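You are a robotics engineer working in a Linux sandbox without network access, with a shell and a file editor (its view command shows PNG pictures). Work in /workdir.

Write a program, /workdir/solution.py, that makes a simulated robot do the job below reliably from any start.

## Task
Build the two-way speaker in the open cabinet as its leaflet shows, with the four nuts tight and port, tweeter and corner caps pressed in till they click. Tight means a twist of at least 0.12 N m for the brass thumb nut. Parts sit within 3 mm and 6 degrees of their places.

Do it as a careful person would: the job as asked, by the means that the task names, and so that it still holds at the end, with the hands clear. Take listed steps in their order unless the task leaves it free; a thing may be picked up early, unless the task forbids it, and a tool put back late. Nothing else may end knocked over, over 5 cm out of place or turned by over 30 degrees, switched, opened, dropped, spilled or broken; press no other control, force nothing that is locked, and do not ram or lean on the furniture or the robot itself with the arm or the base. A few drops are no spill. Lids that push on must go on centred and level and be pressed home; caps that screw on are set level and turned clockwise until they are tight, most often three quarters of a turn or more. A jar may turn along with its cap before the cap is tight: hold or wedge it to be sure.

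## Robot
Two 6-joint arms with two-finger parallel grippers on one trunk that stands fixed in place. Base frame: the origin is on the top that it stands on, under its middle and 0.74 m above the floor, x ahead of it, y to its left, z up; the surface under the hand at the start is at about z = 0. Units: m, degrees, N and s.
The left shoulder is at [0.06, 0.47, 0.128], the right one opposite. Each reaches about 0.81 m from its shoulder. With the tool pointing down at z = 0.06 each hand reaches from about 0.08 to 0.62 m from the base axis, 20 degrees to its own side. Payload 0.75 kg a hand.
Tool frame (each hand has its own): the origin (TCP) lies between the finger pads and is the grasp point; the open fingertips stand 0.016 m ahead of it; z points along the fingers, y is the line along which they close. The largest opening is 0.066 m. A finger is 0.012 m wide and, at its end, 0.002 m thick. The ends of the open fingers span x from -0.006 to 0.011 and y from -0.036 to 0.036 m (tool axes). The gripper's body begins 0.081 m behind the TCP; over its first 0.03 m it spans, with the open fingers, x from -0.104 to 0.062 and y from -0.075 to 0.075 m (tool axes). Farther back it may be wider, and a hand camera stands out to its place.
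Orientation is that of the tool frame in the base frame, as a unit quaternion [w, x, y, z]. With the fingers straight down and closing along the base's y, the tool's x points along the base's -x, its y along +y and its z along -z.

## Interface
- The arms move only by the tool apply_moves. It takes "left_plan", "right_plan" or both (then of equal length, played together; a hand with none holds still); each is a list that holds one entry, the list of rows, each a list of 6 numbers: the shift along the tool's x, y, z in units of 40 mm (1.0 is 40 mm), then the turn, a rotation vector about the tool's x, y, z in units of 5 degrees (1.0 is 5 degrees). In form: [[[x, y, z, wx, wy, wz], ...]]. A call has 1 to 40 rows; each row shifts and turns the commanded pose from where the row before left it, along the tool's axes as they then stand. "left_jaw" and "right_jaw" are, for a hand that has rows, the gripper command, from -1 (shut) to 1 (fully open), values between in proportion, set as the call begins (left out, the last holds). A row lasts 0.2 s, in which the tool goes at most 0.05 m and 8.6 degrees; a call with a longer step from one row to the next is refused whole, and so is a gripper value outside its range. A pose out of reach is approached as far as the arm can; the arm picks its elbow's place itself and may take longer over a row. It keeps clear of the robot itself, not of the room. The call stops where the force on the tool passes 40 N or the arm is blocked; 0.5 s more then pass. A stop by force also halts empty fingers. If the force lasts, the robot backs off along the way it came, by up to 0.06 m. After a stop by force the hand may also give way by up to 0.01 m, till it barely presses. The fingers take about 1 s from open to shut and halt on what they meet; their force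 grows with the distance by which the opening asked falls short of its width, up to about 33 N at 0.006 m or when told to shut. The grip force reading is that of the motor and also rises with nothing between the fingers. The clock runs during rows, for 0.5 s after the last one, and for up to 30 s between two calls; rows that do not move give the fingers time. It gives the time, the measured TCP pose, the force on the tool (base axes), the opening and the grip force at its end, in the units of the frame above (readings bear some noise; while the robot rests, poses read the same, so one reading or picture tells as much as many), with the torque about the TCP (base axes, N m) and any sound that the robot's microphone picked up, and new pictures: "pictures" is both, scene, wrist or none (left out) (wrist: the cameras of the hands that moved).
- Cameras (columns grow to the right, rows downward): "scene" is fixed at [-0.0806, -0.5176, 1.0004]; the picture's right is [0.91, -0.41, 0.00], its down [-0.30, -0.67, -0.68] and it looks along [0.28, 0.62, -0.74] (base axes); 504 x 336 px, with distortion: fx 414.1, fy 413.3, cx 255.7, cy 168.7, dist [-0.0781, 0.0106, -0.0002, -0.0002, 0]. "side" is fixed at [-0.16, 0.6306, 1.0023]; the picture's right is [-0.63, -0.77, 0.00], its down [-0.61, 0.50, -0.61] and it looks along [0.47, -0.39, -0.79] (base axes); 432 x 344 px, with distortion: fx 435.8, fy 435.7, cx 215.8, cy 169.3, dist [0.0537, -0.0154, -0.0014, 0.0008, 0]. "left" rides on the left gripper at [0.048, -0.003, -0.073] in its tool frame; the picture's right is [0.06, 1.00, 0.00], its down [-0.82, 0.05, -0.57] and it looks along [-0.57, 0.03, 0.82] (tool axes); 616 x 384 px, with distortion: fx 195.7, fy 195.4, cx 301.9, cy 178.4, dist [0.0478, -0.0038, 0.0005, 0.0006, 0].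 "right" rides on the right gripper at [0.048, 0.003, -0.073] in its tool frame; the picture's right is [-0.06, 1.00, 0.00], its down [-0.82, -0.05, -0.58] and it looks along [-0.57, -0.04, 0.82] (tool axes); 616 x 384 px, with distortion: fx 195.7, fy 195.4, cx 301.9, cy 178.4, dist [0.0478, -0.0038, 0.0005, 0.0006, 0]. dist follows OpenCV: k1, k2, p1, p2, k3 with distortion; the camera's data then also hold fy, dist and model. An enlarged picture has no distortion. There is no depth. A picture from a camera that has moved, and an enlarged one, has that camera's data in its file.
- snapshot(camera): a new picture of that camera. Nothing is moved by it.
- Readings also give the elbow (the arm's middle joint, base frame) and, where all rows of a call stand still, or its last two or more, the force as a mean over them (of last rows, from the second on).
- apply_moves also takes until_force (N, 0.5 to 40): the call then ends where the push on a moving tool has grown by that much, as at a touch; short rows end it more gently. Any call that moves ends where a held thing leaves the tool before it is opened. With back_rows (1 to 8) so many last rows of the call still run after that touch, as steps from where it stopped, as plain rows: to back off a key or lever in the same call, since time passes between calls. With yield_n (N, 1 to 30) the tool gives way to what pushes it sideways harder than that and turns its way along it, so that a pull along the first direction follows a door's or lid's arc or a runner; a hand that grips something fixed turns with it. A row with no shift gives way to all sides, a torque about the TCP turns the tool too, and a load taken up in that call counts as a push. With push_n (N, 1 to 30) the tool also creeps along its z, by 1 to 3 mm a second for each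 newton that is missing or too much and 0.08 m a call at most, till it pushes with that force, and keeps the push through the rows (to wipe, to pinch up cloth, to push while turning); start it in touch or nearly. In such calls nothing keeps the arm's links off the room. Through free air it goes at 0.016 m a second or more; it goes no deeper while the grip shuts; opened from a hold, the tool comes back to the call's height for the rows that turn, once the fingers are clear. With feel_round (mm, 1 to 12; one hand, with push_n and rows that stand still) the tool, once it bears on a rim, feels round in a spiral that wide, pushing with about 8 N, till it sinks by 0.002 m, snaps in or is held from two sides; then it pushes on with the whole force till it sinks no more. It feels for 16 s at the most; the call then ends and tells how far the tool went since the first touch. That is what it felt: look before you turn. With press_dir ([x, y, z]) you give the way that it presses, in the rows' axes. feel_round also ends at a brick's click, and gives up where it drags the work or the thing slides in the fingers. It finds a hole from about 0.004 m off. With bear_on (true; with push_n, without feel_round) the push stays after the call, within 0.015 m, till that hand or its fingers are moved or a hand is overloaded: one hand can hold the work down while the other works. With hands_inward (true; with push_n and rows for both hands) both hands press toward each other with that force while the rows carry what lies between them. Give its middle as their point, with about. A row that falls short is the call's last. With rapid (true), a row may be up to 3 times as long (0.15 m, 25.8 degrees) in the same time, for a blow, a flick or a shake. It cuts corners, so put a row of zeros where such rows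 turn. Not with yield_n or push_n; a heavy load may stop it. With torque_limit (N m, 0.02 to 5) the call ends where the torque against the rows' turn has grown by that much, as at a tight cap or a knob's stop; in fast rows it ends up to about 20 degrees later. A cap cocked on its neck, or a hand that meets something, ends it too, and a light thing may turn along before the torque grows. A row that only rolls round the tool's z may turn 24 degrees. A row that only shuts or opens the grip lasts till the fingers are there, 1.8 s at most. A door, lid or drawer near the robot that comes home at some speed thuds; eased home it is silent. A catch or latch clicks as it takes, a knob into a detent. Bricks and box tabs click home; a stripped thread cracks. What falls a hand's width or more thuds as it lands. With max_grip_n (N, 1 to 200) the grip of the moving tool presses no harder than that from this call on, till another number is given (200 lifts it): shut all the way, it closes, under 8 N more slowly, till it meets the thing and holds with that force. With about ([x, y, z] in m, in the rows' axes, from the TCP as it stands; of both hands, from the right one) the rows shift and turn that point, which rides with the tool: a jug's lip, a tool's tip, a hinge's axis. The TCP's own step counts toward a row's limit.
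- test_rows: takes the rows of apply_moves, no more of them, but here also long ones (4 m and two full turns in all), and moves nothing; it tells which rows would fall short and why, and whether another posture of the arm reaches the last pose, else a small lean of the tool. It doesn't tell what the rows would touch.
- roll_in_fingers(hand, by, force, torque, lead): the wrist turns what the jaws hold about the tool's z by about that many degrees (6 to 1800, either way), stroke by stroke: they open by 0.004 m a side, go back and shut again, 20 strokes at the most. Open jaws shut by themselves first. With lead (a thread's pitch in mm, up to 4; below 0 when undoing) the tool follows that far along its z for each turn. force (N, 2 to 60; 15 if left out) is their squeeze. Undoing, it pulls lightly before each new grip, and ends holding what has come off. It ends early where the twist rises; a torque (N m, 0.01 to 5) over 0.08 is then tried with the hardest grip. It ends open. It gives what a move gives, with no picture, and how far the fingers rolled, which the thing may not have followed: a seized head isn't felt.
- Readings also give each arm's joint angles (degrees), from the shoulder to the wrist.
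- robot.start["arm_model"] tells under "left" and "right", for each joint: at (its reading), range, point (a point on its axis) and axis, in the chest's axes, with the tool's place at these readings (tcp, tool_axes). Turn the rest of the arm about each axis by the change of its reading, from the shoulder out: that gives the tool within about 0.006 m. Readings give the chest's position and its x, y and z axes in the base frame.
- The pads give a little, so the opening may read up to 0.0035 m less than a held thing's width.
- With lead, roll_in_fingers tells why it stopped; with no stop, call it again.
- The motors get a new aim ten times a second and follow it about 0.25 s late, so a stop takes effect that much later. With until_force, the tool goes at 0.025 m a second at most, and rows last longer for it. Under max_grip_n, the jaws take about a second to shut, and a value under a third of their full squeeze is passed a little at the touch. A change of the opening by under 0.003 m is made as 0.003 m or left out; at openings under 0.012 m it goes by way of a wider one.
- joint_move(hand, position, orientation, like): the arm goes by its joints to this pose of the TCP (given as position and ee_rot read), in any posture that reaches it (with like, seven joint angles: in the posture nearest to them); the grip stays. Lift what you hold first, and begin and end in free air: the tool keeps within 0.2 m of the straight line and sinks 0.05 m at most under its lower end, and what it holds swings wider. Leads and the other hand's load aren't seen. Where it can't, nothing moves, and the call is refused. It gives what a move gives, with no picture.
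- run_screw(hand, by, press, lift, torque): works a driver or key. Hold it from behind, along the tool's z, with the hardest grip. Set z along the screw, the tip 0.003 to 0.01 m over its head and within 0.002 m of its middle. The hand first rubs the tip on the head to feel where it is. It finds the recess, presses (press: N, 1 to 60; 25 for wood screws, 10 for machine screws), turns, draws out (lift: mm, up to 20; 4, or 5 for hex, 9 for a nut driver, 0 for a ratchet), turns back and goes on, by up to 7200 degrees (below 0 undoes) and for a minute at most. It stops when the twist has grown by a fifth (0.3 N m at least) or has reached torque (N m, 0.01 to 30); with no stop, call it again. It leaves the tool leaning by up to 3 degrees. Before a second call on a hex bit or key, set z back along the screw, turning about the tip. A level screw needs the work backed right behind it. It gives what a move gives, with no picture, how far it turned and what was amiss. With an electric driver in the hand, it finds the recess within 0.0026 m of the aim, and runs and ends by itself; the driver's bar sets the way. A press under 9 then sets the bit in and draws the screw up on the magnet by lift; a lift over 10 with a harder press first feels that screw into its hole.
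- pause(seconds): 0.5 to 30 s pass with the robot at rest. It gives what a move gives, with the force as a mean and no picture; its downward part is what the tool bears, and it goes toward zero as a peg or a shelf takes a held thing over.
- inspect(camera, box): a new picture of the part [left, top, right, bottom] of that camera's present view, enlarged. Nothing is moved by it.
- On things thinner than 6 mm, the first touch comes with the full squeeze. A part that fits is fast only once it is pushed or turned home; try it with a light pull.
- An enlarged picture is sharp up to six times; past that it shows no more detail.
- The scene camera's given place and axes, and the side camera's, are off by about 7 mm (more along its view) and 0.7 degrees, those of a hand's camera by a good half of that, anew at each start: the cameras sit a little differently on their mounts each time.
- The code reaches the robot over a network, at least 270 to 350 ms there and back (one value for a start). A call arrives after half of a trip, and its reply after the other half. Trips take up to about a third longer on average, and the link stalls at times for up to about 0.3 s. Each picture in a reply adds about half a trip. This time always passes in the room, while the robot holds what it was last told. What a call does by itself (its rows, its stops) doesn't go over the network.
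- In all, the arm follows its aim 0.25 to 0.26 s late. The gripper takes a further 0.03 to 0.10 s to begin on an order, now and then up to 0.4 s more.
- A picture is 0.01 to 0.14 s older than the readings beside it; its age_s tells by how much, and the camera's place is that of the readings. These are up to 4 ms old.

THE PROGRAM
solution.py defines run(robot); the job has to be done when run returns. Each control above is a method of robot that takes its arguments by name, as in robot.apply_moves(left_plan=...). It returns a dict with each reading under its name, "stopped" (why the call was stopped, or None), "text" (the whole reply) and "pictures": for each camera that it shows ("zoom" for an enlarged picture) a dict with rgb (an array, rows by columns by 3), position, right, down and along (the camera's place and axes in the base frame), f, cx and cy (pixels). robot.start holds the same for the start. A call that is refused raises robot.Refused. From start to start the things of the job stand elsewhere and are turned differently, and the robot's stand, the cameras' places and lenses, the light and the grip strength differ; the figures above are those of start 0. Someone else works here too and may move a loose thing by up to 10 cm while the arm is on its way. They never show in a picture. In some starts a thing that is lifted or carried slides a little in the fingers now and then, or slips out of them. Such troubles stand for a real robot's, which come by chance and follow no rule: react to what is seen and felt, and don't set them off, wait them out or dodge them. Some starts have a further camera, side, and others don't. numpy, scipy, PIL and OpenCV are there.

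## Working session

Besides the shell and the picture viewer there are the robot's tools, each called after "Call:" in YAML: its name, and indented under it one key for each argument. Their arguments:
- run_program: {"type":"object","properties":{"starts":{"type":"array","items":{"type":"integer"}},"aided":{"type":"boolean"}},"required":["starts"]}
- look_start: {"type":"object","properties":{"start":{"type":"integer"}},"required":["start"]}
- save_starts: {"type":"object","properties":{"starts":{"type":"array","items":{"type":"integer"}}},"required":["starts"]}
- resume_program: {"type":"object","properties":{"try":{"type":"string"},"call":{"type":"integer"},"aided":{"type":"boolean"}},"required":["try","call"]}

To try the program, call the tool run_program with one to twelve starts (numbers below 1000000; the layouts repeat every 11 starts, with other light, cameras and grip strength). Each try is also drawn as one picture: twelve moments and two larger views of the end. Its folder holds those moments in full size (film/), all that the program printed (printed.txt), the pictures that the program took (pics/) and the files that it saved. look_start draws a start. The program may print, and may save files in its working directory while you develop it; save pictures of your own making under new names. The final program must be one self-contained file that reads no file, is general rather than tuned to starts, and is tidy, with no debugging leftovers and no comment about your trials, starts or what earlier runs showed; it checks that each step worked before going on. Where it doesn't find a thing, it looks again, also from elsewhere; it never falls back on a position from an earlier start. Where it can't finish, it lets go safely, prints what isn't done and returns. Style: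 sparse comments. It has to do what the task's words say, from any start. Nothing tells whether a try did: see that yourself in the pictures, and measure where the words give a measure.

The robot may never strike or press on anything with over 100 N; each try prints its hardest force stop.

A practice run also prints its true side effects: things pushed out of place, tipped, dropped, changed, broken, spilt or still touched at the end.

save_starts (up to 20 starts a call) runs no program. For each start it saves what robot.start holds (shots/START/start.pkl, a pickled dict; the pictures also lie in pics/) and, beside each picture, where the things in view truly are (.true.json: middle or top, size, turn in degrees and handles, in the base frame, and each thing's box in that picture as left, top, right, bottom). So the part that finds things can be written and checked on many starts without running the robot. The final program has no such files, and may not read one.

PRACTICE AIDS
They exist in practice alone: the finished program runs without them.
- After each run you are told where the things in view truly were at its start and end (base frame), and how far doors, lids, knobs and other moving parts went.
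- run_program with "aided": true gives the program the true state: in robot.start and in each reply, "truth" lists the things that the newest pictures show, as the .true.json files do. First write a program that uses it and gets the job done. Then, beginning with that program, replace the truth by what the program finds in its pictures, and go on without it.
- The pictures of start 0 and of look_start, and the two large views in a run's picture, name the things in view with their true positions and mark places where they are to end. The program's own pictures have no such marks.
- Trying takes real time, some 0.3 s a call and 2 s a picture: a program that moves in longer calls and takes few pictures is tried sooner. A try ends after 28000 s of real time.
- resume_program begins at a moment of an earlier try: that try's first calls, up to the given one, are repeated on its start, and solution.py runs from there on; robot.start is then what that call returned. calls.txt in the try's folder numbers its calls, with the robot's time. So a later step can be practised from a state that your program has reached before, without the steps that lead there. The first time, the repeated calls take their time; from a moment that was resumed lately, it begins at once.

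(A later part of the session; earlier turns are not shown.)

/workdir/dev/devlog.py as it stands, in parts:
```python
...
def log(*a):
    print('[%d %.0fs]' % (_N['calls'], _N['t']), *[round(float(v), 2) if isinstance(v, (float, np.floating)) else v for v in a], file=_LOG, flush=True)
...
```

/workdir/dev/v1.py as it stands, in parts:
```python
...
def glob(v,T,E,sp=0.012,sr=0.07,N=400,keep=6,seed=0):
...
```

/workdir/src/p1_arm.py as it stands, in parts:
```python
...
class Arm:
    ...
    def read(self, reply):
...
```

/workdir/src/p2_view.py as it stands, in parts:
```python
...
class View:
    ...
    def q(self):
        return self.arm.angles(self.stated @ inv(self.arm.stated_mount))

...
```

```bash
cd /workdir && for s in 1 2 8; do echo "=== start $s"; grep -E "===|~|SETBACK|NOT SEATED|not in|tight|watch|TROUBLE" runs/021_start$s/log.txt | cut -c1-260 | grep -v "torque" | head -120; done
```

```text
=== start 1
[33 88s] watch 51 0.9 208 [6.55 6.78 5.33] [-0.26 -0.42  0.59]
[56 130s] === state survey wall 123
[87 190s] === state crossover wall 175
[118 240s] === state block wall 222
[164 326s] NOT SEATED True
[177 347s] === state block wall 312
[213 407s] === state brace wall 367
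[214 407s] watch 3 0.96 159 [-0.03  0.06  0.  ] [0.   0.   0.11]
[227 434s] watch 5 0.99 107 [-0.13  0.28  0.  ] [0.   0.   0.02]
[242 457s] === state baffle wall 423
[292 548s]   ~ apply_moves {'heard': 'snap'}
[297 554s] === state tweeter wall 516
[347 651s]   ~ apply_moves {'heard': 'snap'}
[352 656s] === state port wall 614
[353 656s] watch 3 0.76 227 [0.49 0.38 0.  ] [-0.    0.    0.14]
[362 675s]   ~ apply_moves {'stopped': 'stopped in row 4 (left hand): the held thing left the tool; the commanded pose is now the measured one'}
[362 675s] SETBACK the woofer slipped out of the fingers
[368 688s] watch 5 0.75 234 [-0.07 -0.03  0.  ] [-0.   -0.   -0.05]
[372 696s] watch 3 0.78 242 [-0.47 -0.71  0.  ] [-0.   -0.    0.03]
[385 718s] watch 5 0.77 202 [-0.07  0.17  0.  ] [-0.   -0.    0.03]
[403 745s] === state woofer wall 698
[425 782s] not in
[446 811s] === state washer wall 790
[468 853s] not in
[486 875s] === state washer wall 866
[530 956s] === state washer wall 963
[571 1037s] not in
[575 1043s] SETBACK the washer hangs askew in the fingers
[584 1059s] watch 5 0.89 129 [0.33 1.25 0.  ] [-0.   -0.   -0.44]
[612 1102s] === state washer wall 1164
[671 1225s] tight [0.15, 0.21, 0.24]
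[675 1228s] === state nut wall 1483
[739 1368s] tight [0.24, 0.17, 0.14, 0.29, 0.33]
[743 1371s] === state nut wall 1872
[807 1504s] tight [0.2, 0.22, 0.3]
[811 1507s] === state nut wall 2169
[891 1678s] tight [0.23, 0.32]
[895 1682s] === state nut wall 2538
[924 1732s]   ~ apply_moves {'heard': 'snap'}
[929 1737s] === state cap wall 2623
[977 1827s]   ~ apply_moves {'heard': 'snap'}
[982 1832s] === state cap wall 2736
[1009 1880s]   ~ apply_moves {'heard': 'snap'}
[1014 1885s] === state cap wall 2852
[1079 2004s]   ~ apply_moves {'heard': 'snap'}
[1084 2009s] === state cap wall 3015
=== start 2
[39 102s] watch 51 0.93 185 [ 1.49  5.91 -7.97] [ 0.03 -0.04 -0.61]
[62 145s] === state survey wall 130
[111 246s] === state crossover wall 211
[276 505s] === state block wall 413
[328 606s] === state block wall 495
[358 654s] === state brace wall 538
[359 654s] watch 3 0.89 169 [ 0.2  -0.06 -0.01] [-0.   -0.    0.03]
[375 683s] watch 5 0.66 100 [-0.2   0.12 -0.  ] [-0.    0.   -0.04]
[387 700s] === state baffle wall 588
[412 744s]   ~ apply_moves {'heard': 'snap'}
[417 749s] === state tweeter wall 639
[466 843s]   ~ apply_moves {'heard': 'snap'}
[471 848s] === state port wall 736
[472 848s] watch 3 0.52 161 [-0.14  0.23 -0.01] [-0.01 -0.01  0.02]
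[488 876s] watch 5 0.61 143 [-0.23  0.17 -0.  ] [-0.   -0.    0.14]
[503 898s] === state woofer wall 788
[547 983s] === state washer wall 867
[589 1051s] === state washer wall 950
[636 1142s] === state washer wall 1050
[676 1220s] not in
[680 1225s] SETBACK the washer hangs askew in the fingers
[689 1241s] watch 5 0.7 60 [-0.81 -1.86 -0.  ] [ 0.  -0.  -0.6]
[714 1283s] not in
[718 1290s] SETBACK the washer hangs askew in the fingers
[727 1305s] watch 5 0.55 92 [-0.34 -1.17 -0.  ] [-0.   -0.   -0.51]
[748 1342s] not in
[752 1347s] SETBACK the washer hangs askew in the fingers
[761 1364s] watch 5 0.48 124 [-0.19 -0.45 -0.01] [-0.   -0.   -0.45]
[762 1364s] watch 119 0.65 165 [-0.66 -0.61 -0.02] [-0.   -0.   -0.68]
[786 1411s] not in
[790 1417s] SETBACK the washer hangs askew in the fingers
[799 1432s] watch 5 0.48 111 [-0.33 -0.5  -0.01] [-0.   -0.   -0.45]
[800 1432s] watch 119 0.65 148 [-0.66 -0.73  0.04] [-0.   -0.   -0.73]
[822 1477s] not in
[834 1494s] not in
[838 1501s] SETBACK the washer hangs askew in the fingers
[847 1516s] watch 5 0.49 121 [-0.46 -0.5  -0.01] [-0.   -0.   -0.47]
[848 1516s] watch 119 0.65 158 [-0.91 -0.91 -0.02] [-0.  -0.  -0.6]
[879 1574s] === state washer wall 1668
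[936 1694s] tight [0.13, 0.12, 0.22, 0.26]
[940 1697s] === state nut wall 2027
[997 1824s] tight [0.32, 0.26]
[1001 1827s] === state nut wall 2385
[1075 1990s] tight [0.17, 0.25, 0.31]
[1079 1993s] === state nut wall 2773
[1129 2091s] not in
[1179 2198s] tight [0.02, 0.15, 0.25, 0.27]
[1183 2201s] === state nut wall 3236
[1225 2277s]   ~ apply_moves {'heard': 'snap'}
[1230 2282s] === state cap wall 3334
[1260 2333s]   ~ apply_moves {'heard': 'snap'}
[1265 2338s] === state cap wall 3424
[1288 2380s]   ~ apply_moves {'heard': 'snap'}
[1293 2385s] === state cap wall 3485
[1316 2424s]   ~ apply_moves {'heard': 'snap'}
[1321 2429s] === state cap wall 3539
=== start 8
[67 180s] watch 51 0.96 235 [-7.44  4.34  0.67] [ 0.23 -0.27 -0.26]
[90 222s] === state survey wall 201
[145 330s] === state crossover wall 283
[173 376s] === state block wall 324
[368 717s] === state block wall 582
[401 771s] === state brace wall 633
[402 771s] watch 3 0.93 142 [-0.02  0.08  0.  ] [0.   0.   0.04]
[415 798s] watch 5 0.98 104 [-0.12  0.2   0.  ] [-0.    0.    0.01]
[427 815s] === state baffle wall 679
[475 909s] watch 5 0.49 75 [-0.05 -0.15  0.  ] [-0.    0.    0.14]
[476 909s] watch 119 0.53 80 [ 0.6   0.11 -0.29] [-0.   -0.    0.24]
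[497 952s]   ~ apply_moves {'stopped': 'stopped in row 4 (left hand): the force on the tool passed its limit at 40 N (the readings are from after the stop); the commanded pose is now the measured one'}
[502 957s] NOT SEATED False
[514 979s]   ~ apply_moves {'heard': 'snap'}
[519 984s] === state tweeter wall 854
[576 1088s]   ~ apply_moves {'stopped': 'stopped in row 4 (left hand): the force on the tool passed its limit at 40 N (the readings are from after the stop); the commanded pose is now the measured one'}
[581 1093s] NOT SEATED False
[591 1112s]   ~ apply_moves {'stopped': 'stopped in row 3 (left hand): the force on the tool passed its limit at 41 N (the readings are from after the stop); the commanded pose is now the measured one'}
[596 1118s] NOT SEATED False
[606 1137s]   ~ apply_moves {'heard': 'snap'}
[611 1142s] === state port wall 1048
[612 1142s] watch 3 0.64 174 [ 0.33 -0.03 -0.  ] [-0.  -0.   0.1]
[631 1176s] watch 5 0.74 191 [ 0.09 -0.04 -0.  ] [-0.   -0.    0.02]
[646 1196s] === state woofer wall 1103
[672 1239s] not in
[676 1246s] SETBACK the washer hangs askew in the fingers
[685 1260s] watch 5 0.63 192 [-0.69  0.21 -0.  ] [-0.   -0.   -0.31]
[709 1299s] not in
[730 1328s] === state washer wall 1263
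[762 1381s] === state washer wall 1332
[790 1432s] not in
[808 1456s] === state washer wall 1421
[840 1507s] === state washer wall 1502
[897 1631s] tight [0.17, 0.24, 0.28]
[901 1634s] === state nut wall 1906
[959 1763s] tight [0.25, 0.3]
[963 1766s] === state nut wall 2238
[1046 1942s] tight [0.22, 0.23]
[1050 1945s] === state nut wall 2632
[1126 2108s] tight [0.09, 0.14, 0.33]
[1130 2112s] === state nut wall 3006
[1155 2157s]   ~ apply_moves {'heard': 'snap'}
[1160 2162s] === state cap wall 3095
[1185 2213s]   ~ apply_moves {'heard': 'snap'}
[1190 2218s] === state cap wall 3187
[1243 2325s]   ~ apply_moves {'stopped': 'stopped in row 3 (left hand): the force on the tool passed its limit at 42 N (the readings are from after the stop); the commanded pose is now the measured one'}
[1248 2330s] NOT SEATED False
[1260 2352s]   ~ apply_moves {'heard': 'snap'}
[1265 2357s] === state cap wall 3409
[1294 2409s]   ~ apply_moves {'heard': 'snap'}
[1299 2414s] === state cap wall 3473
```

```bash
cd /workdir && awk -F'[][ ]' '$2>=173 && $2<=615' runs/021_start8/log.txt | grep -v "  settle" | cut -c1-200
```

```text
[173 376s] seat damping block 0.95 61 [ 0.84  0.32 -0.14] [0.43 0.35 0.06]
[173 376s] === state block wall 324
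[175 383s] sight damping block 1.0 64 [ 1.06 -0.62  0.36]
[182 396s] take damping block left spin 180.0 pitch -24.0 room 21.21 miss 1.19 high -0.12
[183 398s] shut 38.9 29.1
[186 400s] held damping block 0.98 45 [ 0.24 -0.29  0.59] [-0.01 -0.26  0.45]
[188 404s] held damping block 0.93 43 [-0.06 -0.06 -0.11] [-0.09  0.24 -0.02]
[190 408s] set down damping block [470.55  29.82   0.14]
[194 414s] sight damping block 1.0 64 [-0.53 -0.23  0.05]
[201 426s] take damping block left spin 180.0 pitch -12.0 room 13.08 miss 1.0 high 1.77
[202 427s] shut 38.9 29.2
[205 430s] held damping block 0.98 48 [ 0.08  0.45 -0.79] [0.07 0.04 0.19]
[207 432s] held damping block 1.0 48 [-0.01  0.01  0.  ] [0.03 0.05 0.04]
[209 436s] set down damping block [470.72  30.11   0.06]
[213 441s] sight damping block 1.0 64 [-0.67  0.14  0.05]
[217 448s] take damping block left spin 180.0 pitch -12.0 room 13.23 miss 0.79 high -1.24
[218 450s] shut 38.9 29.1
[221 453s] held damping block 0.94 45 [0.13 0.33 0.13] [ 0.3  -0.07  0.39]
[223 456s] held damping block 0.94 45 [-0.07  0.03 -0.06] [ 0.19  0.23 -0.01]
[225 459s] set down damping block [470.47  28.89  -0.31]
[229 465s] sight damping block 1.0 64 [-0.01  0.22 -0.07]
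[239 484s] take damping block left spin 180.0 pitch -12.0 room 13.02 miss 0.27 high -2.23
[240 486s] shut 38.9 28.8
[243 488s] held damping block 0.98 47 [0.3  0.01 0.01] [-0.14 -0.42  0.44]
[245 491s] held damping block 0.96 46 [-0.09  0.02 -0.03] [0.19 0.24 0.01]
[247 494s] set down damping block [471.46  31.22  -0.13]
[251 500s] sight damping block 1.0 64 [-0.56 -0.39 -0.17]
[261 517s] take damping block left spin 180.0 pitch -12.0 room 13.94 miss 1.04 high 4.63
[264 527s] sight damping block 1.0 64 [-0.03  0.83 -0.  ]
[271 540s] take damping block left spin 0.0 pitch 12.0 room 10.16 miss 1.01 high 0.73
[272 542s] shut 39.9 28.8
[275 545s] held damping block 0.92 47 [ 0.17 -0.82 -1.56] [ 0.49 -0.1   4.72]
[278 559s] held damping block 0.94 47 [ 0.03 -0.16  0.17] [-0.09 -0.02 -0.12]
[280 563s] set down damping block [468.58  29.59   0.54]
[284 575s] sight damping block 1.0 64 [ 0.24 -0.57 -0.3 ]
[294 593s] take damping block left spin 180.0 pitch -12.0 room 32.4 miss 1.69 high -4.11
[295 594s] shut 38.9 29.1
[298 597s] held damping block 0.96 45 [0.13 0.01 0.92] [-0.26 -0.13 -0.07]
[300 602s] held damping block 0.98 47 [ 0.03  0.02 -0.16] [0.2  0.07 0.17]
[302 605s] set down damping block [470.    30.03  -0.04]
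[306 611s] sight damping block 1.0 64 [-0.02 -0.06 -0.07]
[313 623s] take damping block left spin 180.0 pitch -12.0 room 12.56 miss 0.68 high 2.7
[316 632s] sight damping block 1.0 64 [-0.64  0.85 -0.01]
[326 650s] take damping block left spin 0.0 pitch 12.0 room 9.15 miss 0.48 high -0.29
[327 652s] shut 38.9 28.4
[330 655s] held damping block 0.8 40 [-0.1  -2.53 -0.06] [-1.83  0.13  2.89]
[333 666s] held damping block 0.86 43 [ 0.45 -0.16  0.13] [-0.86 -0.27 -0.69]
[335 670s] set down damping block [250.1   -9.89   0.07]
[339 674s] sight damping block 1.0 64 [-0.25 -0.55 -0.27]
[346 687s] take damping block left spin 0.0 pitch 0.0 room 16.03 miss 1.15 high -0.2
[347 688s] shut 38.9 29.2
[350 691s] held damping block 1.0 50 [ 0.08 -0.39 -0.36] [-0.32 -0.34  0.22]
[352 698s] held damping block 1.0 50 [-0.08  0.    0.33] [ 0.38  0.18 -0.07]
[353 698s] speaker 0.94 95 [-0.12  0.19 -0.22] [-0.01  0.03  0.04]
[356 703s] held damping block 0.8 40 [-0.06  0.05 -0.02] [-0.44  0.13  0.05]
[357 703s] speaker 0.91 73 [ 0.11 -0.11  0.04] [ 0.13 -0.    0.02]
[361 711s] lower -0.4 [-0.01 -1.08  0.25] [0.7, 1.3, 6.9] 38.9
[362 711s] held damping block 0.78 39 [-0.03 -0.01 -0.07] [-0.05  0.04  0.02]
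[363 713s] lower -2.0 [-0.04 -1.06  1.65] [1.0, 2.2, 11.8] 38.9
[367 717s] speaker 0.93 98 [-0.12 -0.09  0.05] [ 0.01 -0.02 -0.01]
[368 717s] seat damping block 0.77 49 [1.68 0.32 0.86] [-0.56 -1.17 -0.06]
[368 717s] === state block wall 582
[370 726s] sight brace 1.0 63 [-1.07  0.09 -0.4 ]
[374 733s] take brace left spin 180.0 pitch 0.0 room 15.98 miss 0.32 high 0.37
[375 734s] shut 10.9 29.1
[378 738s] held brace 1.0 47 [-0.27 -0.08  1.72] [-0.04 -0.41 -0.07]
[380 743s] held brace 0.96 46 [-0.06  0.02  0.04] [-0.01 -0.28 -0.02]
[381 743s] speaker 0.87 53 [0.2  0.19 0.15] [-0.04  0.03 -0.04]
[384 746s] held brace 1.0 48 [-0.15  0.    0.2 ] [-0.   -0.45  0.02]
[385 746s] speaker 0.79 37 [-0.37 -0.15  0.25] [-0.07  0.   -0.02]
[392 759s] lower 24.5 [-0.23 -0.73  1.24] [0.6, -1.2, 3.5] 10.9
[393 759s] held brace 0.98 47 [-0.09  0.03  0.13] [-0.02 -0.3  -0.04]
[394 762s] lower 12.5 [-0.66  0.52  1.06] [-0.1, -2.5, 3.7] 10.9
[395 764s] lower 0.5 [-0.88  0.16  1.25] [1.0, -1.0, 4.9] 10.9
[396 766s] lower -2.0 [-1.24  0.1   2.72] [0.6, -1.2, 6.5] 10.9
[400 771s] speaker 0.77 41 [0.3  0.13 0.12] [-0.08 -0.04  0.05]
[401 771s] seat brace 0.83 52 [-0.22  0.12  0.7 ] [-0.07 -1.19  0.03]
[401 771s] === state brace wall 633
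[402 771s] watch 3 0.93 142 [-0.02  0.08  0.  ] [0.   0.   0.04]
[404 779s] sight baffle 0.79 85 [0.52 0.67 0.06]
[408 786s] take baffle left spin 0.0 pitch 0.0 room 63.97 miss 0.12 high -0.41
[409 788s] shut 48.5 28.7
[412 791s] held baffle 0.79 57 [ 2.52  0.39 -0.4 ] [-0.13  1.13  3.04]
[414 798s] held baffle 0.85 60 [ 0.39  0.2  -0.56] [ 0.53 -0.07  0.25]
[415 798s] watch 5 0.98 104 [-0.12  0.2   0.  ] [-0.    0.    0.01]
[419 807s] lower 10.6 [ 0.62 -0.12  0.24] [0.7, -1.2, 1.7] 47.9
[420 807s] held baffle 0.83 60 [ 0.01 -0.06 -0.01] [ 0.07  0.03 -0.02]
[421 809s] lower -1.4 [ 0.69 -0.16  1.79] [0.0, 0.5, 5.8] 47.9
[422 811s] lower -2.0 [ 0.56 -0.17  2.26] [-0.3, 2.1, 6.1] 47.9
[426 815s] speaker 0.55 66 [0.23 0.03 0.02] [ 0.03  0.08 -0.21]
[427 815s] seat baffle 0.78 83 [-0.02  0.07  0.41] [0.03 0.06 0.04]
[427 815s] === state baffle wall 679
[430 828s] sight tweeter 0.97 75 [-0.05  0.42 -0.32]
[434 835s] take tweeter right spin 45.0 pitch -12.0 room 67.43 miss 0.43 high -1.04
[435 837s] shut 48.5 29.0
[438 840s] held tweeter 1.0 67 [0.09 0.19 0.06] [ 0.06  0.09 -0.  ]
[440 847s] held tweeter 0.99 66 [ 0.04  0.   -0.02] [ 0.03 -0.02  0.  ]
[442 850s] set down tweeter [149.61 -89.49  -0.46]
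[447 864s] sight tweeter 0.99 73 [ 0.12 -0.15 -1.08]
[457 882s] take tweeter left spin 180.0 pitch 0.0 room 37.17 miss 0.74 high 2.79
[460 886s] sight tweeter 0.99 73 [-0.18  0.04 -0.26]
[467 899s] take tweeter left spin 210.0 pitch 0.0 room 32.87 miss 0.54 high -3.27
[468 900s] shut 48.5 28.8
[471 903s] held tweeter 0.97 64 [-0.16  0.07 -0.83] [ 0.    0.05 -0.  ]
[473 909s] held tweeter 1.0 66 [ 0.03  0.02 -0.04] [ 0.06 -0.04 -0.  ]
[474 909s] speaker 0.5 35 [-0.41 -0.4   0.36] [ 0.05 -0.   -0.15]
[475 909s] watch 5 0.49 75 [-0.05 -0.15  0.  ] [-0.    0.    0.14]
[476 909s] watch 119 0.53 80 [ 0.6   0.11 -0.29] [-0.   -0.    0.24]
[478 919s] speaker 0.68 79 [-0.85  0.18 -0.48] [-0.03 -0.03 -0.34]
[480 927s] held tweeter 1.0 66 [ 0.01  0.01 -0.01] [ 0.02 -0.01 -0.  ]
[481 927s] speaker 0.59 41 [-0.25 -0.57  0.26] [ 0.05  0.   -0.03]
[484 931s] held tweeter 1.0 66 [-0.01 -0.02  0.02] [-0.07 -0.01 -0.  ]
[485 931s] speaker 0.52 25 [ 0.08 -0.05  0.4 ] [ 0.02 -0.03 -0.04]
[489 939s] lower 8.3 [-0.23  0.71  0.17] [-0.6, 0.0, 1.9] 48.5
[490 939s] held tweeter 1.0 66 [ 0.01 -0.01  0.02] [-0.03 -0.04 -0.  ]
[491 942s] lower -0.7 [-0.94  0.51  1.07] [-0.3, -0.1, 3.7] 48.5
[492 943s] press [-29.14  62.31  74.55] [1.0, -1.9, 15.9] 48.5
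[493 945s] press [-29.13  62.25  74.47] [1.1, -2.6, 18.5] 48.5
[494 947s] press [-29.06  62.3   74.48] [0.9, -1.3, 22.0] 48.5
[495 948s] press [-29.04  62.27  74.35] [1.7, -3.7, 28.6] 48.5
[496 950s] press [-28.89  62.29  74.31] [2.1, -5.6, 35.4] 48.5
[497 952s]   ~ apply_moves {'stopped': 'stopped in row 4 (left hand): the force on the tool passed its limit at 40 N (the readings are from after the stop); the commanded pose is now the measured one'
[501 957s] speaker 0.76 107 [-0.35  0.29  0.63] [-0.06 -0.1   0.28]
[502 957s] seat tweeter 0.99 73 [0.23 0.1  0.5 ] [-0.02 -0.24 -0.  ]
[502 957s] NOT SEATED False
[510 972s] lower -0.7 [-0.09 -0.15  1.14] [-0.6, 0.0, 5.1] 48.5
[511 974s] press [-28.33  61.83  74.66] [-1.0, 1.3, 12.0] 48.5
[512 976s] press [-28.36  61.75  74.52] [0.9, -1.0, 18.1] 48.5
[513 977s] press [-28.28  61.73  74.46] [1.1, -4.4, 22.7] 48.5
[514 979s]   ~ apply_moves {'heard': 'snap'}
[514 979s] press [-28.17  61.93  74.04] [3.6, -6.9, 28.6] 48.5
[518 984s] speaker 0.74 107 [0.14 0.63 0.15] [-0.09 -0.04 -0.2 ]
[519 984s] seat tweeter 0.97 72 [ 0.28  0.12 -0.35] [-0.06 -0.16 -0.  ]
[519 984s] === state tweeter wall 854
[522 994s] sight port 0.81 46 [0.11 0.75 0.56]
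[529 1007s] take port right spin 60.0 pitch 0.0 room 29.5 miss 0.88 high 1.32
[530 1008s] shut 40.3 28.3
[533 1011s] held port 1.0 51 [-0.19  0.19  0.36] [0.14 0.17 0.  ]
[535 1016s] held port 0.98 50 [-0.    0.01  0.05] [0.01 0.   0.  ]
[537 1020s] set down port [149.87 -90.35   0.75]
[542 1034s] sight port 0.79 45 [-0.13  0.03 -0.19]
[549 1045s] take port left spin 195.0 pitch 0.0 room 51.22 miss 0.53 high -3.24
[550 1047s] shut 40.9 29.0
[553 1050s] held port 0.98 52 [-0.3  -0.18  0.16] [-0.33  0.26  0.  ]
[555 1056s] held port 0.91 48 [-0.08  0.05  0.04] [ 0.05  0.09 -0.  ]
[556 1056s] speaker 0.84 76 [ 0.15  0.08 -0.05] [-0.16 -0.09  0.24]
[559 1059s] held port 0.92 49 [-0.01 -0.04  0.01] [-0.05  0.01 -0.  ]
[560 1059s] speaker 0.87 89 [-0.09  0.07  0.04] [-0.22 -0.09 -0.01]
[567 1072s] lower 33.5 [0.7  0.16 2.23] [-0.7, -0.2, 3.1] 40.9
[568 1072s] held port 0.94 50 [ 0.38  0.24 -0.13] [ 0.33 -0.39 -0.  ]
[569 1075s] lower 21.5 [0.08 0.15 2.23] [-0.6, -0.3, 2.6] 40.9
[570 1077s] lower 9.5 [ 0.39 -0.34  2.3 ] [-0.6, -0.6, 3.1] 40.9
[571 1080s] lower -0.7 [ 0.36 -0.8   2.75] [-0.6, 0.2, 5.4] 40.9
[572 1081s] press [32.38 61.2  51.27] [1.8, -0.5, 14.2] 40.9
[573 1083s] press [32.52 61.24 51.15] [1.3, 0.1, 19.3] 40.9
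[574 1085s] press [32.39 61.33 51.18] [4.5, -4.0, 24.8] 40.9
[575 1086s] press [32.43 61.28 51.1 ] [4.3, -5.8, 32.0] 40.9
[576 1088s]   ~ apply_moves {'stopped': 'stopped in row 4 (left hand): the force on the tool passed its limit at 40 N (the readings are from after the stop); the commanded pose is now the measured one
[580 1093s] speaker 0.73 146 [ 0.38 -0.02  0.05] [-0.13 -0.23 -0.05]
[581 1093s] seat port 0.58 33 [0.   0.29 1.44] [-0.02 -0.15 -0.  ]
[581 1093s] NOT SEATED False
[586 1104s] lower -0.7 [-0.8   0.29  2.16] [-1.6, 0.9, 14.0] 40.9
[587 1106s] press [30.98 62.17 50.67] [1.3, -0.3, 25.3] 40.9
[588 1108s] press [30.89 62.11 50.72] [1.0, 1.1, 25.0] 40.9
[589 1109s] press [30.85 62.21 50.64] [1.4, -1.7, 29.7] 40.9
[590 1111s] press [30.82 62.24 50.57] [1.5, -3.8, 37.3] 40.9
[591 1112s]   ~ apply_moves {'stopped': 'stopped in row 3 (left hand): the force on the tool passed its limit at 41 N (the readings are from after the stop); the commanded pose is now the measured one
[595 1118s] speaker 0.8 159 [ 0.16  0.15 -0.01] [-0.16 -0.21  0.1 ]
[596 1118s] seat port 0.7 40 [-0.46  0.3   1.82] [0.06 0.14 0.  ]
[596 1118s] NOT SEATED False
[604 1134s] lower -0.7 [-0.75 -0.04  2.73] [-0.6, 1.6, 7.2] 40.9
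[605 1135s] press [31.08 61.53 51.21] [0.7, -0.7, 15.4] 40.9
[606 1137s]   ~ apply_moves {'heard': 'snap'}
[606 1137s] press [30.97 61.71 50.84] [2.8, -3.0, 19.2] 40.9
[610 1142s] speaker 0.87 175 [-0.48  0.2  -0.11] [-0.29 -0.09  0.04]
[611 1142s] seat port 0.68 38 [-0.06  0.12  0.74] [-0.17  0.02  0.  ]
[611 1142s] === state port wall 1048
[612 1142s] watch 3 0.64 174 [ 0.33 -0.03 -0.  ] [-0.  -0.   0.1]
[614 1148s] sight woofer 1.0 112 [0.35 0.04 0.04]
```

View /workdir/runs/021_start8/film.png

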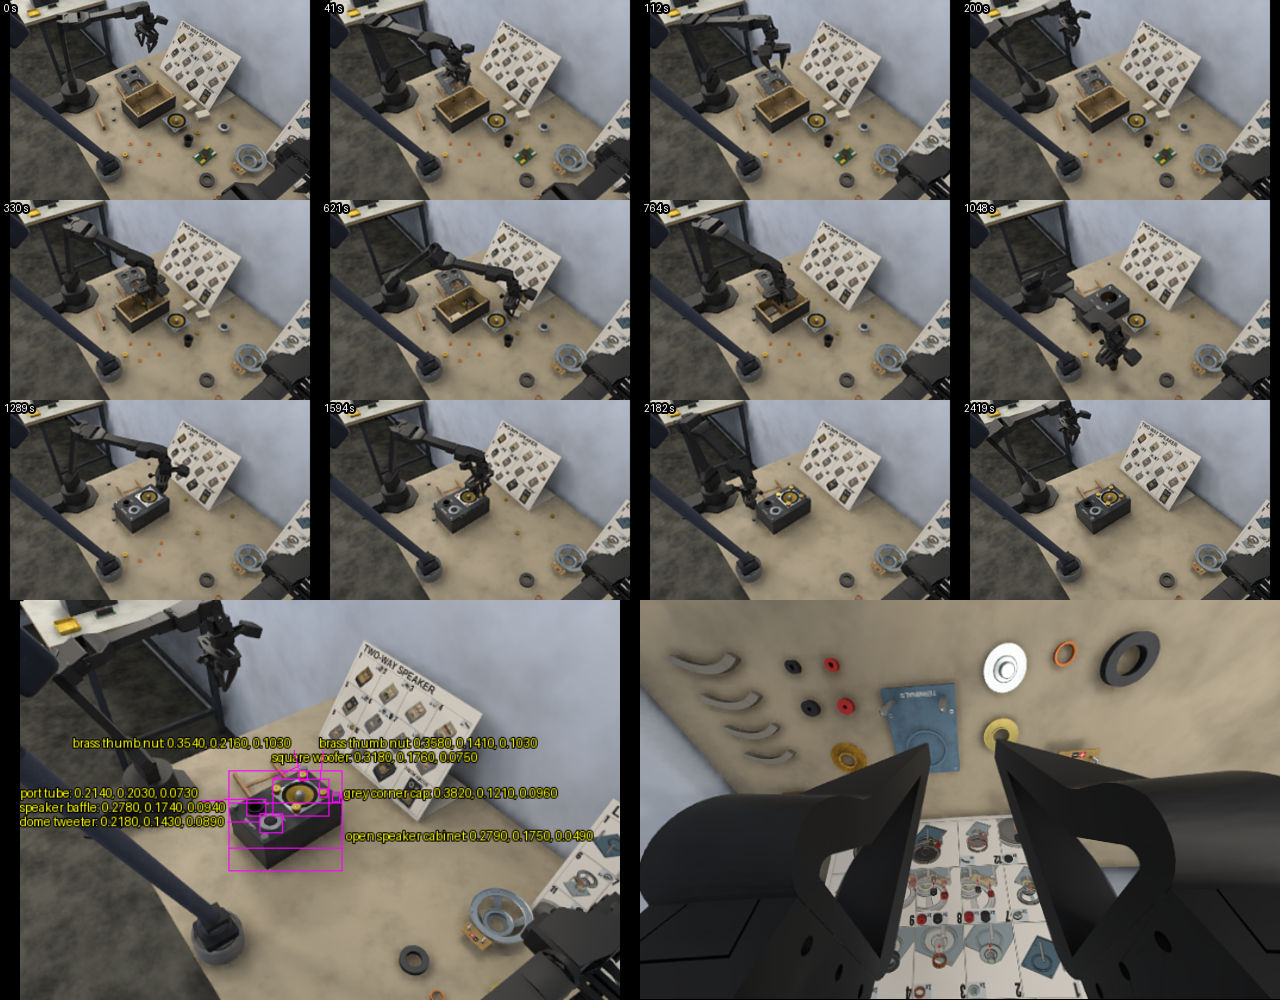

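```bash
cd /workdir && awk -F'[][ ]' '$2>=636 && $2<=880' runs/021_start2/log.txt | cut -c1-170 | grep -vE "shut|sight washer|watch" | head -150
```

```text
[636 1142s] seat washer 0.95 61 [0.05 1.03 0.32] [-0.13 -0.53 -0.  ]
[636 1142s] === state washer wall 1050
[643 1158s]   settle [-0.35 -0.11 -0.15] [-0.03 -0.05  0.06  0.05 -0.16 -0.03] [35.58 40.68 69.12 -4.23 70.43  4.32]
[643 1158s] take washer right spin 30.0 pitch 0.0 room 47.25 miss 0.37 high 0.15
[647 1162s] held washer 0.95 36 [-0.23  0.08  0.87] [ 0.12 -0.03 -0.  ]
[649 1169s] held washer 1.0 38 [-0.09  0.03  0.18] [ 0.03  0.04 -0.  ]
[651 1172s] set down washer [109.83  70.19   0.1 ]
[660 1194s]   settle [ 0.09  0.41 -0.35] [ 0.07 -0.01 -0.07 -0.12  0.02  0.34] [ 82.57  20.4  104.4    1.33  54.98  -7.27]
[660 1194s] take washer left spin 180.0 pitch 0.0 room 9.15 miss 0.42 high 0.35
[664 1199s] held washer 0.92 35 [-0.44  0.1   0.03] [-0.1   0.48  0.  ]
[666 1204s] held washer 0.89 34 [-0.03  0.02  0.07] [-0.05 -0.02  0.  ]
[667 1204s] speaker 0.68 120 [ 0.35  0.46 -1.22] [-0.02  0.1   0.64]
[668 1204s] post 0.97 31 [ 0.38 -0.33  0.  ]
[672 1213s]   settle [ 0.04  0.89 -1.69] [ 0.05 -0.23 -0.    0.08 -0.14  0.16] [46.56 14.78 89.98  1.37 74.28  2.69]
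[675 1217s]   settle [-0.78  0.14 -1.16] [-0.23 -0.03 -0.19  0.32  0.09  0.1 ] [46.29 14.98 89.79  1.62 74.51  2.63]
[676 1220s] lower 9.6 [1.23 1.6  4.47] [2.5, -0.5, 14.4] 14.5
[676 1220s] not in
[680 1225s] held washer 1.0 37 [-0.86  0.06  0.14] [-0.53 33.67  0.18]
[680 1225s] SETBACK the washer hangs askew in the fingers
[683 1232s] held washer 1.0 37 [-0.2  -0.06  0.09] [-0.04  0.59  0.  ]
[685 1236s] set down washer [191.64   9.33   1.88]
[691 1245s] speaker 0.85 267 [ 0.6   1.12 -1.08] [-0.33 -0.07  0.23]
[697 1257s]   settle [ 1.25 -1.24  1.05] [ 0.15  0.09  0.07 -0.12  0.24  0.14] [73.96 32.83 83.27  1.38 64.12 -1.08]
[700 1262s]   settle [-0.12 -0.08 -0.3 ] [ 0.14 -0.19  0.27 -0.41 -0.31  0.75] [73.95 32.55 83.46  1.09 63.58 -0.48]
[700 1262s] take washer left spin 345.0 pitch 0.0 room 56.2 miss 0.15 high 0.3
[704 1266s] held washer 0.95 36 [-0.2   0.13  0.14] [-0.38  0.23  0.  ]
[706 1272s] held washer 1.0 38 [-0.02 -0.02  0.12] [ 0.03 -0.07 -0.  ]
[707 1272s] speaker 0.67 119 [-0.46  1.09 -1.27] [-0.04  0.07  0.39]
[708 1272s] post 1.0 32 [ 0.35 -0.39  0.  ]
[712 1280s]   settle [-0.23 -0.49 -0.48] [-0.25 -0.02 -0.06  0.37  0.14 -0.38] [46.45 14.91 90.09  1.23 74.59  2.7 ]
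[713 1283s] lower 9.6 [ 0.07 -0.08  2.96] [-0.4, -0.7, 8.7] 15.0
[714 1283s] held washer 1.0 38 [-1.36 -0.02  0.82] [ 0.59 27.37  0.12]
[714 1283s] not in
[718 1290s] held washer 1.0 38 [-0.11  0.05  0.05] [0.08 0.23 0.  ]
[718 1290s] SETBACK the washer hangs askew in the fingers
[721 1297s] held washer 0.97 37 [-0.12  0.02  0.02] [ 0.03  0.12 -0.  ]
[723 1300s] set down washer [130.9    8.21   2.11]
[729 1310s] speaker 0.87 271 [ 0.5   0.08 -0.78] [-0.32 -0.06  0.1 ]
[735 1322s]   settle [-0.67  0.14 -0.82] [-0.06 -0.01 -0.15 -0.05  0.19 -0.2 ] [81.1  30.98 86.2   1.42 62.68 -8.78]
[735 1322s] take washer left spin 0.0 pitch 0.0 room 8.94 miss 0.69 high 0.82
[739 1326s] held washer 0.97 37 [-0.38  0.27  0.5 ] [-0.2  0.2  0. ]
[741 1331s] held washer 0.92 35 [-0.07  0.01  0.1 ] [0.05 0.08 0.  ]
[742 1331s] speaker 0.68 118 [-0.59  1.51 -1.26] [-0.03  0.09  0.41]
[743 1331s] post 1.0 32 [ 0.4  -0.36  0.  ]
[747 1339s]   settle [ 0.27  0.2  -0.12] [-0.02  0.04 -0.08  0.14  0.11 -0.01] [46.43 15.13 89.81  1.53 74.79  2.1 ]
[748 1342s] lower 9.6 [0.35 0.06 5.46] [-1.6, -0.3, 11.8] 14.5
[748 1342s] not in
[752 1347s] held washer 0.97 37 [-1.44 -0.11  1.4 ] [ 0.34 18.51  0.02]
[752 1347s] SETBACK the washer hangs askew in the fingers
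[755 1355s] held washer 1.0 38 [ 0.07 -0.03 -0.04] [ 0.03 -0.19 -0.  ]
[757 1359s] set down washer [110.72  48.78   1.56]
[764 1374s] speaker 0.86 269 [ 0.86 -0.23 -0.96] [-0.32 -0.05  0.26]
[770 1386s]   settle [ 0.18 -0.48  0.83] [-0.01  0.21 -0.16  0.06  0.28 -0.22] [ 83.03  23.98  98.69   1.5   57.5  -22.12]
[770 1386s] take washer left spin 345.0 pitch 0.0 room 7.55 miss 0.51 high -0.83
[774 1391s] held washer 0.95 36 [-0.68  0.21  0.05] [-0.31  0.44  0.  ]
[776 1396s] held washer 0.92 35 [-0.04 -0.01  0.1 ] [0.01 0.04 0.  ]
[777 1396s] speaker 0.68 120 [-0.4   1.11 -1.11] [0.   0.09 0.43]
[778 1396s] post 1.0 32 [ 0.35 -0.35  0.  ]
[782 1404s]   settle [ 1.43 -1.38  0.61] [-0.08 -0.23  0.46  0.18 -0.08 -0.07] [46.38 14.89 90.51  1.61 74.44  2.  ]
[785 1408s]   settle [-0.54 -0.01 -1.09] [-0.13 -0.11 -0.06  0.16 -0.   -0.15] [46.33 15.01 89.99  1.59 74.52  1.92]
[786 1411s] lower 9.6 [0.31 0.89 6.03] [1.4, -1.0, 14.1] 14.7
[786 1411s] not in
[790 1417s] held washer 1.0 38 [-0.61 -0.03  0.3 ] [-0.31 14.77  0.05]
[790 1417s] SETBACK the washer hangs askew in the fingers
[793 1424s] held washer 0.97 37 [-0.09 -0.05  0.02] [ 0.05  0.35 -0.  ]
[795 1428s] set down washer [110.03  49.47   1.83]
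[802 1444s] speaker 0.87 272 [ 0.35 -0.02 -1.04] [-0.32 -0.05  0.32]
[808 1456s]   settle [-0.11 -0.49  0.59] [-0.09  0.14 -0.11  0.16  0.23 -0.03] [ 82.87  23.66  99.21   1.6   57.23 -22.21]
[808 1456s] take washer left spin 345.0 pitch 0.0 room 8.04 miss 0.5 high -0.59
[812 1460s] held washer 0.97 37 [-0.48  0.23  0.14] [-0.34  0.4   0.  ]
[814 1465s] held washer 0.97 37 [-0.05 -0.04  0.11] [0.   0.07 0.  ]
[815 1465s] speaker 0.66 117 [-0.11  1.02 -1.39] [-0.05  0.08  0.37]
[816 1465s] post 0.97 31 [ 0.37 -0.39  0.  ]
[820 1474s]   settle [ 0.54  0.04 -0.09] [-0.04 -0.05  0.06  0.21  0.02 -0.2 ] [46.39 14.96 90.28  1.69 74.41  2.12]
[821 1477s] lower 9.6 [-0.56 -0.67 -0.68] [-0.2, 0.7, 4.2] 14.7
[822 1477s] held washer 0.95 36 [-0.17  0.08 -0.13] [0.72 6.83 0.  ]
[822 1477s] not in
[826 1483s] held washer 1.0 38 [-0.11 -0.02  0.1 ] [0.13 0.59 0.  ]
[827 1483s] speaker 0.68 126 [-0.23  0.14 -1.27] [0.01 0.09 0.05]
[828 1483s] post 0.88 28 [ 0.47 -0.18  0.  ]
[832 1492s]   settle [ 0.01 -0.24  0.37] [-0.02 -0.04  0.13 -0.01 -0.14  0.08] [46.19 10.   97.74  2.03 64.36  2.05]
[833 1494s] lower 9.6 [-0.79 -0.57  1.17] [-0.8, 0.4, 4.3] 14.7
[834 1494s] held washer 1.0 37 [-0.83 -0.04  0.59] [ 0.1  15.53 -0.14]
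[834 1494s] not in
[838 1501s] held washer 1.0 37 [-0.12 -0.01  0.06] [-0.04  0.43  0.  ]
[838 1501s] SETBACK the washer hangs askew in the fingers
[841 1508s] held washer 0.92 34 [-0.11  0.04  0.07] [0.03 0.12 0.  ]
[843 1512s] set down washer [110.22  28.5    2.77]
[850 1528s] speaker 0.88 277 [ 0.61 -0.1  -0.95] [-0.32 -0.07  0.23]
[856 1540s]   settle [ 0.62 -1.5   0.9 ] [ 0.19 -0.07  0.33 -0.32 -0.11  0.38] [ 83.71  26.78  93.91   1.13  59.3  -36.08]
[859 1545s]   settle [-0.79 -0.28  0.19] [-0.17 -0.06  0.15  0.15 -0.17  0.07] [ 83.35  26.79  93.73   1.6   59.23 -36.39]
[859 1545s] take washer left spin 330.0 pitch 0.0 room 9.63 miss 0.84 high -0.19
[863 1549s] held washer 1.0 38 [-0.52  0.18  0.24] [-0.23  0.45  0.  ]
[865 1555s] held washer 0.97 37 [-0.04  0.02  0.09] [-0.09  0.03  0.  ]
[866 1555s] speaker 0.68 117 [-0.39  1.07 -1.21] [-0.06  0.08  0.45]
[867 1555s] post 1.0 32 [ 0.42 -0.46  0.  ]
[871 1563s]   settle [-0.56  0.28 -1.63] [-0.02 -0.08 -0.2  -0.01  0.13  0.05] [46.51 14.6  90.41  1.31 74.12  2.81]
[872 1566s] lower 9.6 [-0.2  -0.4  -0.18] [0.4, -0.8, 2.7] 14.7
[873 1566s] held washer 0.76 29 [ 0.06 -0.   -0.3 ] [-0.15  2.4   0.  ]
[874 1569s] lower -2 [-0.43  0.31  3.42] [6.6, -4.3, 3.4] 14.7
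[878 1574s] speaker 0.59 90 [-0.14  0.34 -0.35] [-0.18  0.01 -0.25]
[879 1574s] seat washer 0.94 60 [-0.44 -0.34  0.59] [ 0.08 -0.27  0.  ]
[879 1574s] === state washer wall 1668
```

```bash
cd /workdir && awk -F'[][ ]' '$2>=1190 && $2<=1266' runs/021_start8/log.txt | grep -E "take|held|press|lower|seat|post" | cut -c1-170; echo; awk -F'[][ ]' '$2>=118 && $2<=178' runs/021_start1/log.txt | grep -v "  settle" | cut -c1-170
```

```text
[1190 2218s] seat corner cap 0.89 34 [1.19 0.31 0.03] [-0.22 -0.08  0.  ]
[1200 2243s] take corner cap left spin 210.0 pitch 33.0 room 10.61 miss 0.91 high 1.08
[1204 2247s] held corner cap 1.0 20 [-0.34  0.13  0.04] [0.36 1.78 0.  ]
[1207 2260s] held corner cap 1.0 20 [ 0.02 -0.    0.05] [0.02 0.14 0.  ]
[1220 2287s] take corner cap left spin 0.0 pitch 0.0 room 46.24 miss 0.58 high 0.7
[1224 2291s] held corner cap 1.0 21 [0.26 0.1  0.5 ] [-0.01  0.8   0.  ]
[1226 2300s] held corner cap 1.0 21 [-0.05 -0.01  0.1 ] [-0.02  0.14  0.  ]
[1228 2300s] post 0.95 35 [ 0.29 -0.77  0.  ]
[1233 2310s] lower 1.4 [ 0.35 -0.47 -0.39] [0.0, 1.9, 1.7] 16.8
[1234 2310s] held corner cap 1.0 21 [-0.04 -0.    0.06] [-0.04  0.09  0.  ]
[1235 2312s] lower -0.7 [ 0.07 -0.32  1.65] [0.3, 1.5, 6.2] 16.8
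[1236 2314s] press [-59.95  99.78  90.22] [1.0, -2.1, 19.2] 16.8
[1237 2316s] press [-60.08  99.85  89.84] [0.0, 1.4, 18.0] 16.8
[1238 2317s] press [-59.89  99.95  89.34] [0.6, -1.2, 19.8] 16.8
[1239 2319s] press [-59.23  99.79  87.39] [3.3, -7.2, 21.7] 16.8
[1240 2320s] press [-58.95  99.51  85.8 ] [3.2, -4.2, 22.0] 16.8
[1241 2322s] press [-58.57  99.45  84.99] [3.1, -8.7, 24.1] 16.5
[1242 2324s] press [-58.49  99.46  84.91] [3.6, -8.4, 32.6] 16.5
[1248 2330s] seat corner cap 1.0 38 [-1.19  0.19  1.38] [ 0.  -0.1 -0. ]
[1256 2346s] lower -0.7 [-0.56 -0.48  4.26] [1.7, 0.5, 13.5] 16.8
[1257 2347s] press [-60.67  99.4   92.95] [1.6, 0.1, 19.2] 16.8
[1258 2349s] press [-60.59  99.38  92.23] [0.7, -2.4, 23.5] 16.8
[1259 2351s] press [-60.51  99.49  91.36] [0.6, -1.3, 21.9] 16.8
[1260 2352s] press [-59.86  99.31  89.45] [2.3, -7.4, 22.2] 16.8
[1265 2357s] seat corner cap 1.0 38 [-0.96  0.4   0.17] [ 0.01 -0.22 -0.  ]

[118 240s] seat damping block 0.98 63 [-0.88  0.71  0.02] [-0.51 -0.31  0.04]
[118 240s] === state block wall 222
[121 251s] sight damping block 0.91 58 [-0.03 -0.36  0.72]
[125 258s] take damping block right spin 180.0 pitch 0.0 room 40.94 miss 0.58 high 0.13
[126 260s] shut 38.9 32.9
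[129 263s] held damping block 1.0 49 [0.03 0.07 0.52] [-0.22  0.12 -0.05]
[131 267s] held damping block 0.98 48 [-0.17 -0.01 -0.21] [ 0.34  0.28 -0.11]
[133 271s] set down damping block [230.09 -29.19   0.27]
[138 286s] sight damping block 0.98 63 [ 0.38  0.99 -0.03]
[142 293s] take damping block left spin 0.0 pitch 0.0 room 38.47 miss 0.21 high 0.01
[143 294s] shut 38.9 33.5
[146 297s] held damping block 0.92 45 [-0.13  0.59  1.69] [0.53 0.04 0.13]
[148 305s] held damping block 1.0 50 [-0.   -0.3   0.48] [-1.81  0.35  0.41]
[149 305s] speaker 0.94 89 [ 0.11 -0.13 -0.32] [ 0.01 -0.03  0.  ]
[152 310s] held damping block 0.96 50 [ 0.15  0.09 -6.16] [ 0.87 -0.61 -0.23]
[153 310s] speaker 0.86 70 [-0.    0.21  0.42] [ 0.15 -0.03  0.07]
[157 319s] lower -0.4 [-0.04  0.25  0.23] [0.1, 0.2, 4.6] 38.9
[158 319s] held damping block 0.9 47 [-0.03  0.05 -0.08] [0.11 0.05 0.06]
[159 321s] lower -2.0 [-0.29  0.17  1.66] [-0.8, -1.0, 11.2] 38.9
[163 326s] speaker 0.8 93 [ 0.23 -0.18 -0.21] [ 0.07  0.03 -0.02]
[164 326s] seat damping block 0.83 53 [ 1.34  2.13 -3.89] [ 0.44 -1.97  0.17]
[164 326s] NOT SEATED True
[172 342s] lower -2.0 [ 0.79  0.49 -2.91] [0.6, 0.6, -4.6] 39.4
[176 347s] speaker 0.85 93 [-0.13  0.34  0.07] [ 0.06 -0.01  0.01]
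[177 347s] seat damping block 0.84 54 [ 1.5  -1.64  1.5 ] [-0.85 -0.28  0.16]
[177 347s] === state block wall 312
```

```bash
cd /workdir && cat > /tmp/wash.py <<'E'
import re,glob,sys
for f in sorted(glob.glob('runs/0%s_start*/log.txt'%sys.argv[1])):
    print(f)
    L=open(f).read().split('\n'); kind=None; sp=po=se=None; n=0
    for i,l in enumerate(L):
        if ' held ' in l: kind=l.split(' held ')[1].split(' 0')[0].split(' 1')[0]
        if ' speaker ' in l and 'share' not in l: sp=l.split('speaker')[1]
        if ' post ' in l: po=l.split('post')[1]
        if 'settle' in l: se=l.split('settle')[1].split(']')[0]+']'; q=l.split('[')[-1]
        if '=== state washer' in l: n+=1
        if 'lower 9.6' in l and kind=='washer':
            nxt=[x for x in L[i+1:i+4] if ' held ' in x][0].split('washer')[1]
            ok='not in' not in ' '.join(L[i+1:i+3])
            print(n,'OK ' if ok else 'BAD', 'sp',sp.split('] ')[0],'] po',po.split('[')[1],'se',se,'lo',l.split('9.6')[1].split('] ')[0],'] tilt',nxt.split('] ')[1], 'q7',q.split()[-1])
E
python3 /tmp/wash.py '2[01]'; python3 /tmp/wash.py '1[6-9]'
```

```text
runs/020_start0/log.txt
runs/021_start1/log.txt
0 BAD sp  0.86 79 [ 0.19 -0.11  0.45 ] po -0.54 -0.65  0.  ] se  [ 0.03  0.28 -0.56] lo  [-0.34  0.14  4.68 ] tilt [-0.26  2.11  0.  ] q7 ]
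0 OK  sp  0.84 76 [0.25 0.76 0.43 ] po -0.51 -0.63  0.  ] se  [-1.28  1.04 -1.92] lo  [ 0.49  1.04 -1.97 ] tilt [-0.01  0.78  0.  ] q7 9.23]
1 BAD sp  0.89 83 [0.11 0.04 0.49 ] po 0.49 0.19 0.  ] se  [ 0.1  -0.42  0.41] lo  [-0.44 -0.48  4.65 ] tilt [-0.03  0.07 -0.  ] q7 89.59]
1 OK  sp  0.9 82 [ 0.02 -0.27  0.38 ] po 0.54 0.22 0.  ] se  [ 0.09 -0.14  1.19] lo  [-0.05 -0.43  2.01 ] tilt [ 0.12 -0.03  0.  ] q7 ]
2 OK  sp  0.77 119 [-0.22  0.75 -0.46 ] po -0.54 -0.17  0.  ] se  [-0.14 -0.25  0.74] lo  [ 0.11 -0.6   1.55 ] tilt [-0.    0.04  0.  ] q7 -71.99]
3 BAD sp  0.79 133 [-0.19 -0.75 -0.4  ] po -0.4  -0.94  0.  ] se  [-0.82 -0.95 -1.91] lo  [ 0.17  0.37 -1.62 ] tilt [-0.31 14.12  0.07] q7 11.69]
3 OK  sp  0.79 125 [-0.44 -0.54 -0.41 ] po -0.47 -0.81  0.  ] se  [-0.24  0.2  -1.21] lo  [ 0.05 -0.15  0.07 ] tilt [-0.19  2.31 -0.  ] q7 11.63]
runs/021_start2/log.txt
0 OK  sp  0.79 81 [-0.66 -0.    0.1  ] po -0.02  0.07  0.  ] se  [ 0.19 -0.23  0.59] lo  [-0.16 -0.04 -0.46 ] tilt [ 0.12 -0.07  0.  ] q7 2.62]
1 OK  sp  0.8 86 [0.45 0.95 0.01 ] po -0.95 -0.49 -0.  ] se  [ 0.21  0.16 -0.11] lo  [0.05 0.11 0.38 ] tilt [ 0.22 -0.18 -0.  ] q7 ]
2 OK  sp  0.77 132 [-0.24  0.02 -0.38 ] po -0.94 -0.56 -0.  ] se  [ 0.37 -0.05  0.27] lo  [-0.02 -0.37  0.51 ] tilt [-0.04 -0.17 -0.  ] q7 83.12]
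3 BAD sp  0.68 120 [ 0.35  0.46 -1.22 ] po  0.38 -0.33  0.  ] se  [-0.78  0.14 -1.16] lo  [1.23 1.6  4.47 ] tilt [-0.53 33.67  0.18] q7 2.63]
3 BAD sp  0.67 119 [-0.46  1.09 -1.27 ] po  0.35 -0.39  0.  ] se  [-0.23 -0.49 -0.48] lo  [ 0.07 -0.08  2.96 ] tilt [ 0.59 27.37  0.12] q7 ]
3 BAD sp  0.68 118 [-0.59  1.51 -1.26 ] po  0.4  -0.36  0.  ] se  [ 0.27  0.2  -0.12] lo  [0.35 0.06 5.46 ] tilt [ 0.34 18.51  0.02] q7 ]
3 BAD sp  0.68 120 [-0.4   1.11 -1.11 ] po  0.35 -0.35  0.  ] se  [-0.54 -0.01 -1.09] lo  [0.31 0.89 6.03 ] tilt [-0.31 14.77  0.05] q7 1.92]
3 BAD sp  0.66 117 [-0.11  1.02 -1.39 ] po  0.37 -0.39  0.  ] se  [ 0.54  0.04 -0.09] lo  [-0.56 -0.67 -0.68 ] tilt [0.72 6.83 0.  ] q7 2.12]
3 BAD sp  0.68 126 [-0.23  0.14 -1.27 ] po  0.47 -0.18  0.  ] se  [ 0.01 -0.24  0.37] lo  [-0.79 -0.57  1.17 ] tilt [ 0.1  15.53 -0.14] q7 2.05]
3 OK  sp  0.68 117 [-0.39  1.07 -1.21 ] po  0.42 -0.46  0.  ] se  [-0.56  0.28 -1.63] lo  [-0.2  -0.4  -0.18 ] tilt [-0.15  2.4   0.  ] q7 2.81]
runs/021_start8/log.txt
0 BAD sp  0.65 67 [-0.38 -0.31  0.07 ] po 0.73 0.   0.  ] se  [-0.2  -0.25  1.03] lo  [0.11 0.13 0.73 ] tilt [-0.05  8.01 -0.  ] q7 7.22]
0 BAD sp  0.65 66 [-0.77 -0.93  0.03 ] po  0.73 -0.01  0.  ] se  [-0.21  0.26  0.21] lo  [-0.32 -0.17  5.2  ] tilt [-0.32  2.02  0.  ] q7 ]
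0 OK  sp  0.63 62 [-0.98 -0.03 -0.13 ] po  0.77 -0.04  0.  ] se  [-2.13  1.11 -1.76] lo  [ 0.83  0.87 -0.41 ] tilt [-0.05  0.7  -0.  ] q7 7.65]
1 OK  sp  0.72 73 [0.7  0.41 0.35 ] po  0.19  1.55 -0.  ] se  [ 0.42  0.56 -0.87] lo  [ 0.77 -1.04 -0.61 ] tilt [ 0.16 -0.18  0.  ] q7 ]
2 BAD sp  0.78 124 [-0.66 -0.67  0.37 ] po 0.09 0.59 0.  ] se  [ 0.11  0.44 -0.85] lo  [-0.69 -0.24  5.28 ] tilt [ 0.2   6.16 -0.  ] q7 -73.91]
2 OK  sp  0.75 120 [ 0.2  -0.49  0.49 ] po 0.07 0.53 0.  ] se  [-0.05 -0.31 -0.79] lo  [-0.06 -0.15 -0.92 ] tilt [-0.18  0.76  0.  ] q7 -79.29]
3 OK  sp  0.72 124 [ 0.73 -0.09 -0.12 ] po -0.36 -0.54  0.  ] se  [-0.63 -0.18  0.04] lo  [ 0.39  0.12 -0.61 ] tilt [-0.39  2.15  0.  ] q7 9.94]
runs/016_start0/log.txt
runs/017_start0/log.txt
runs/018_start0/log.txt
runs/019_start0/log.txt
```

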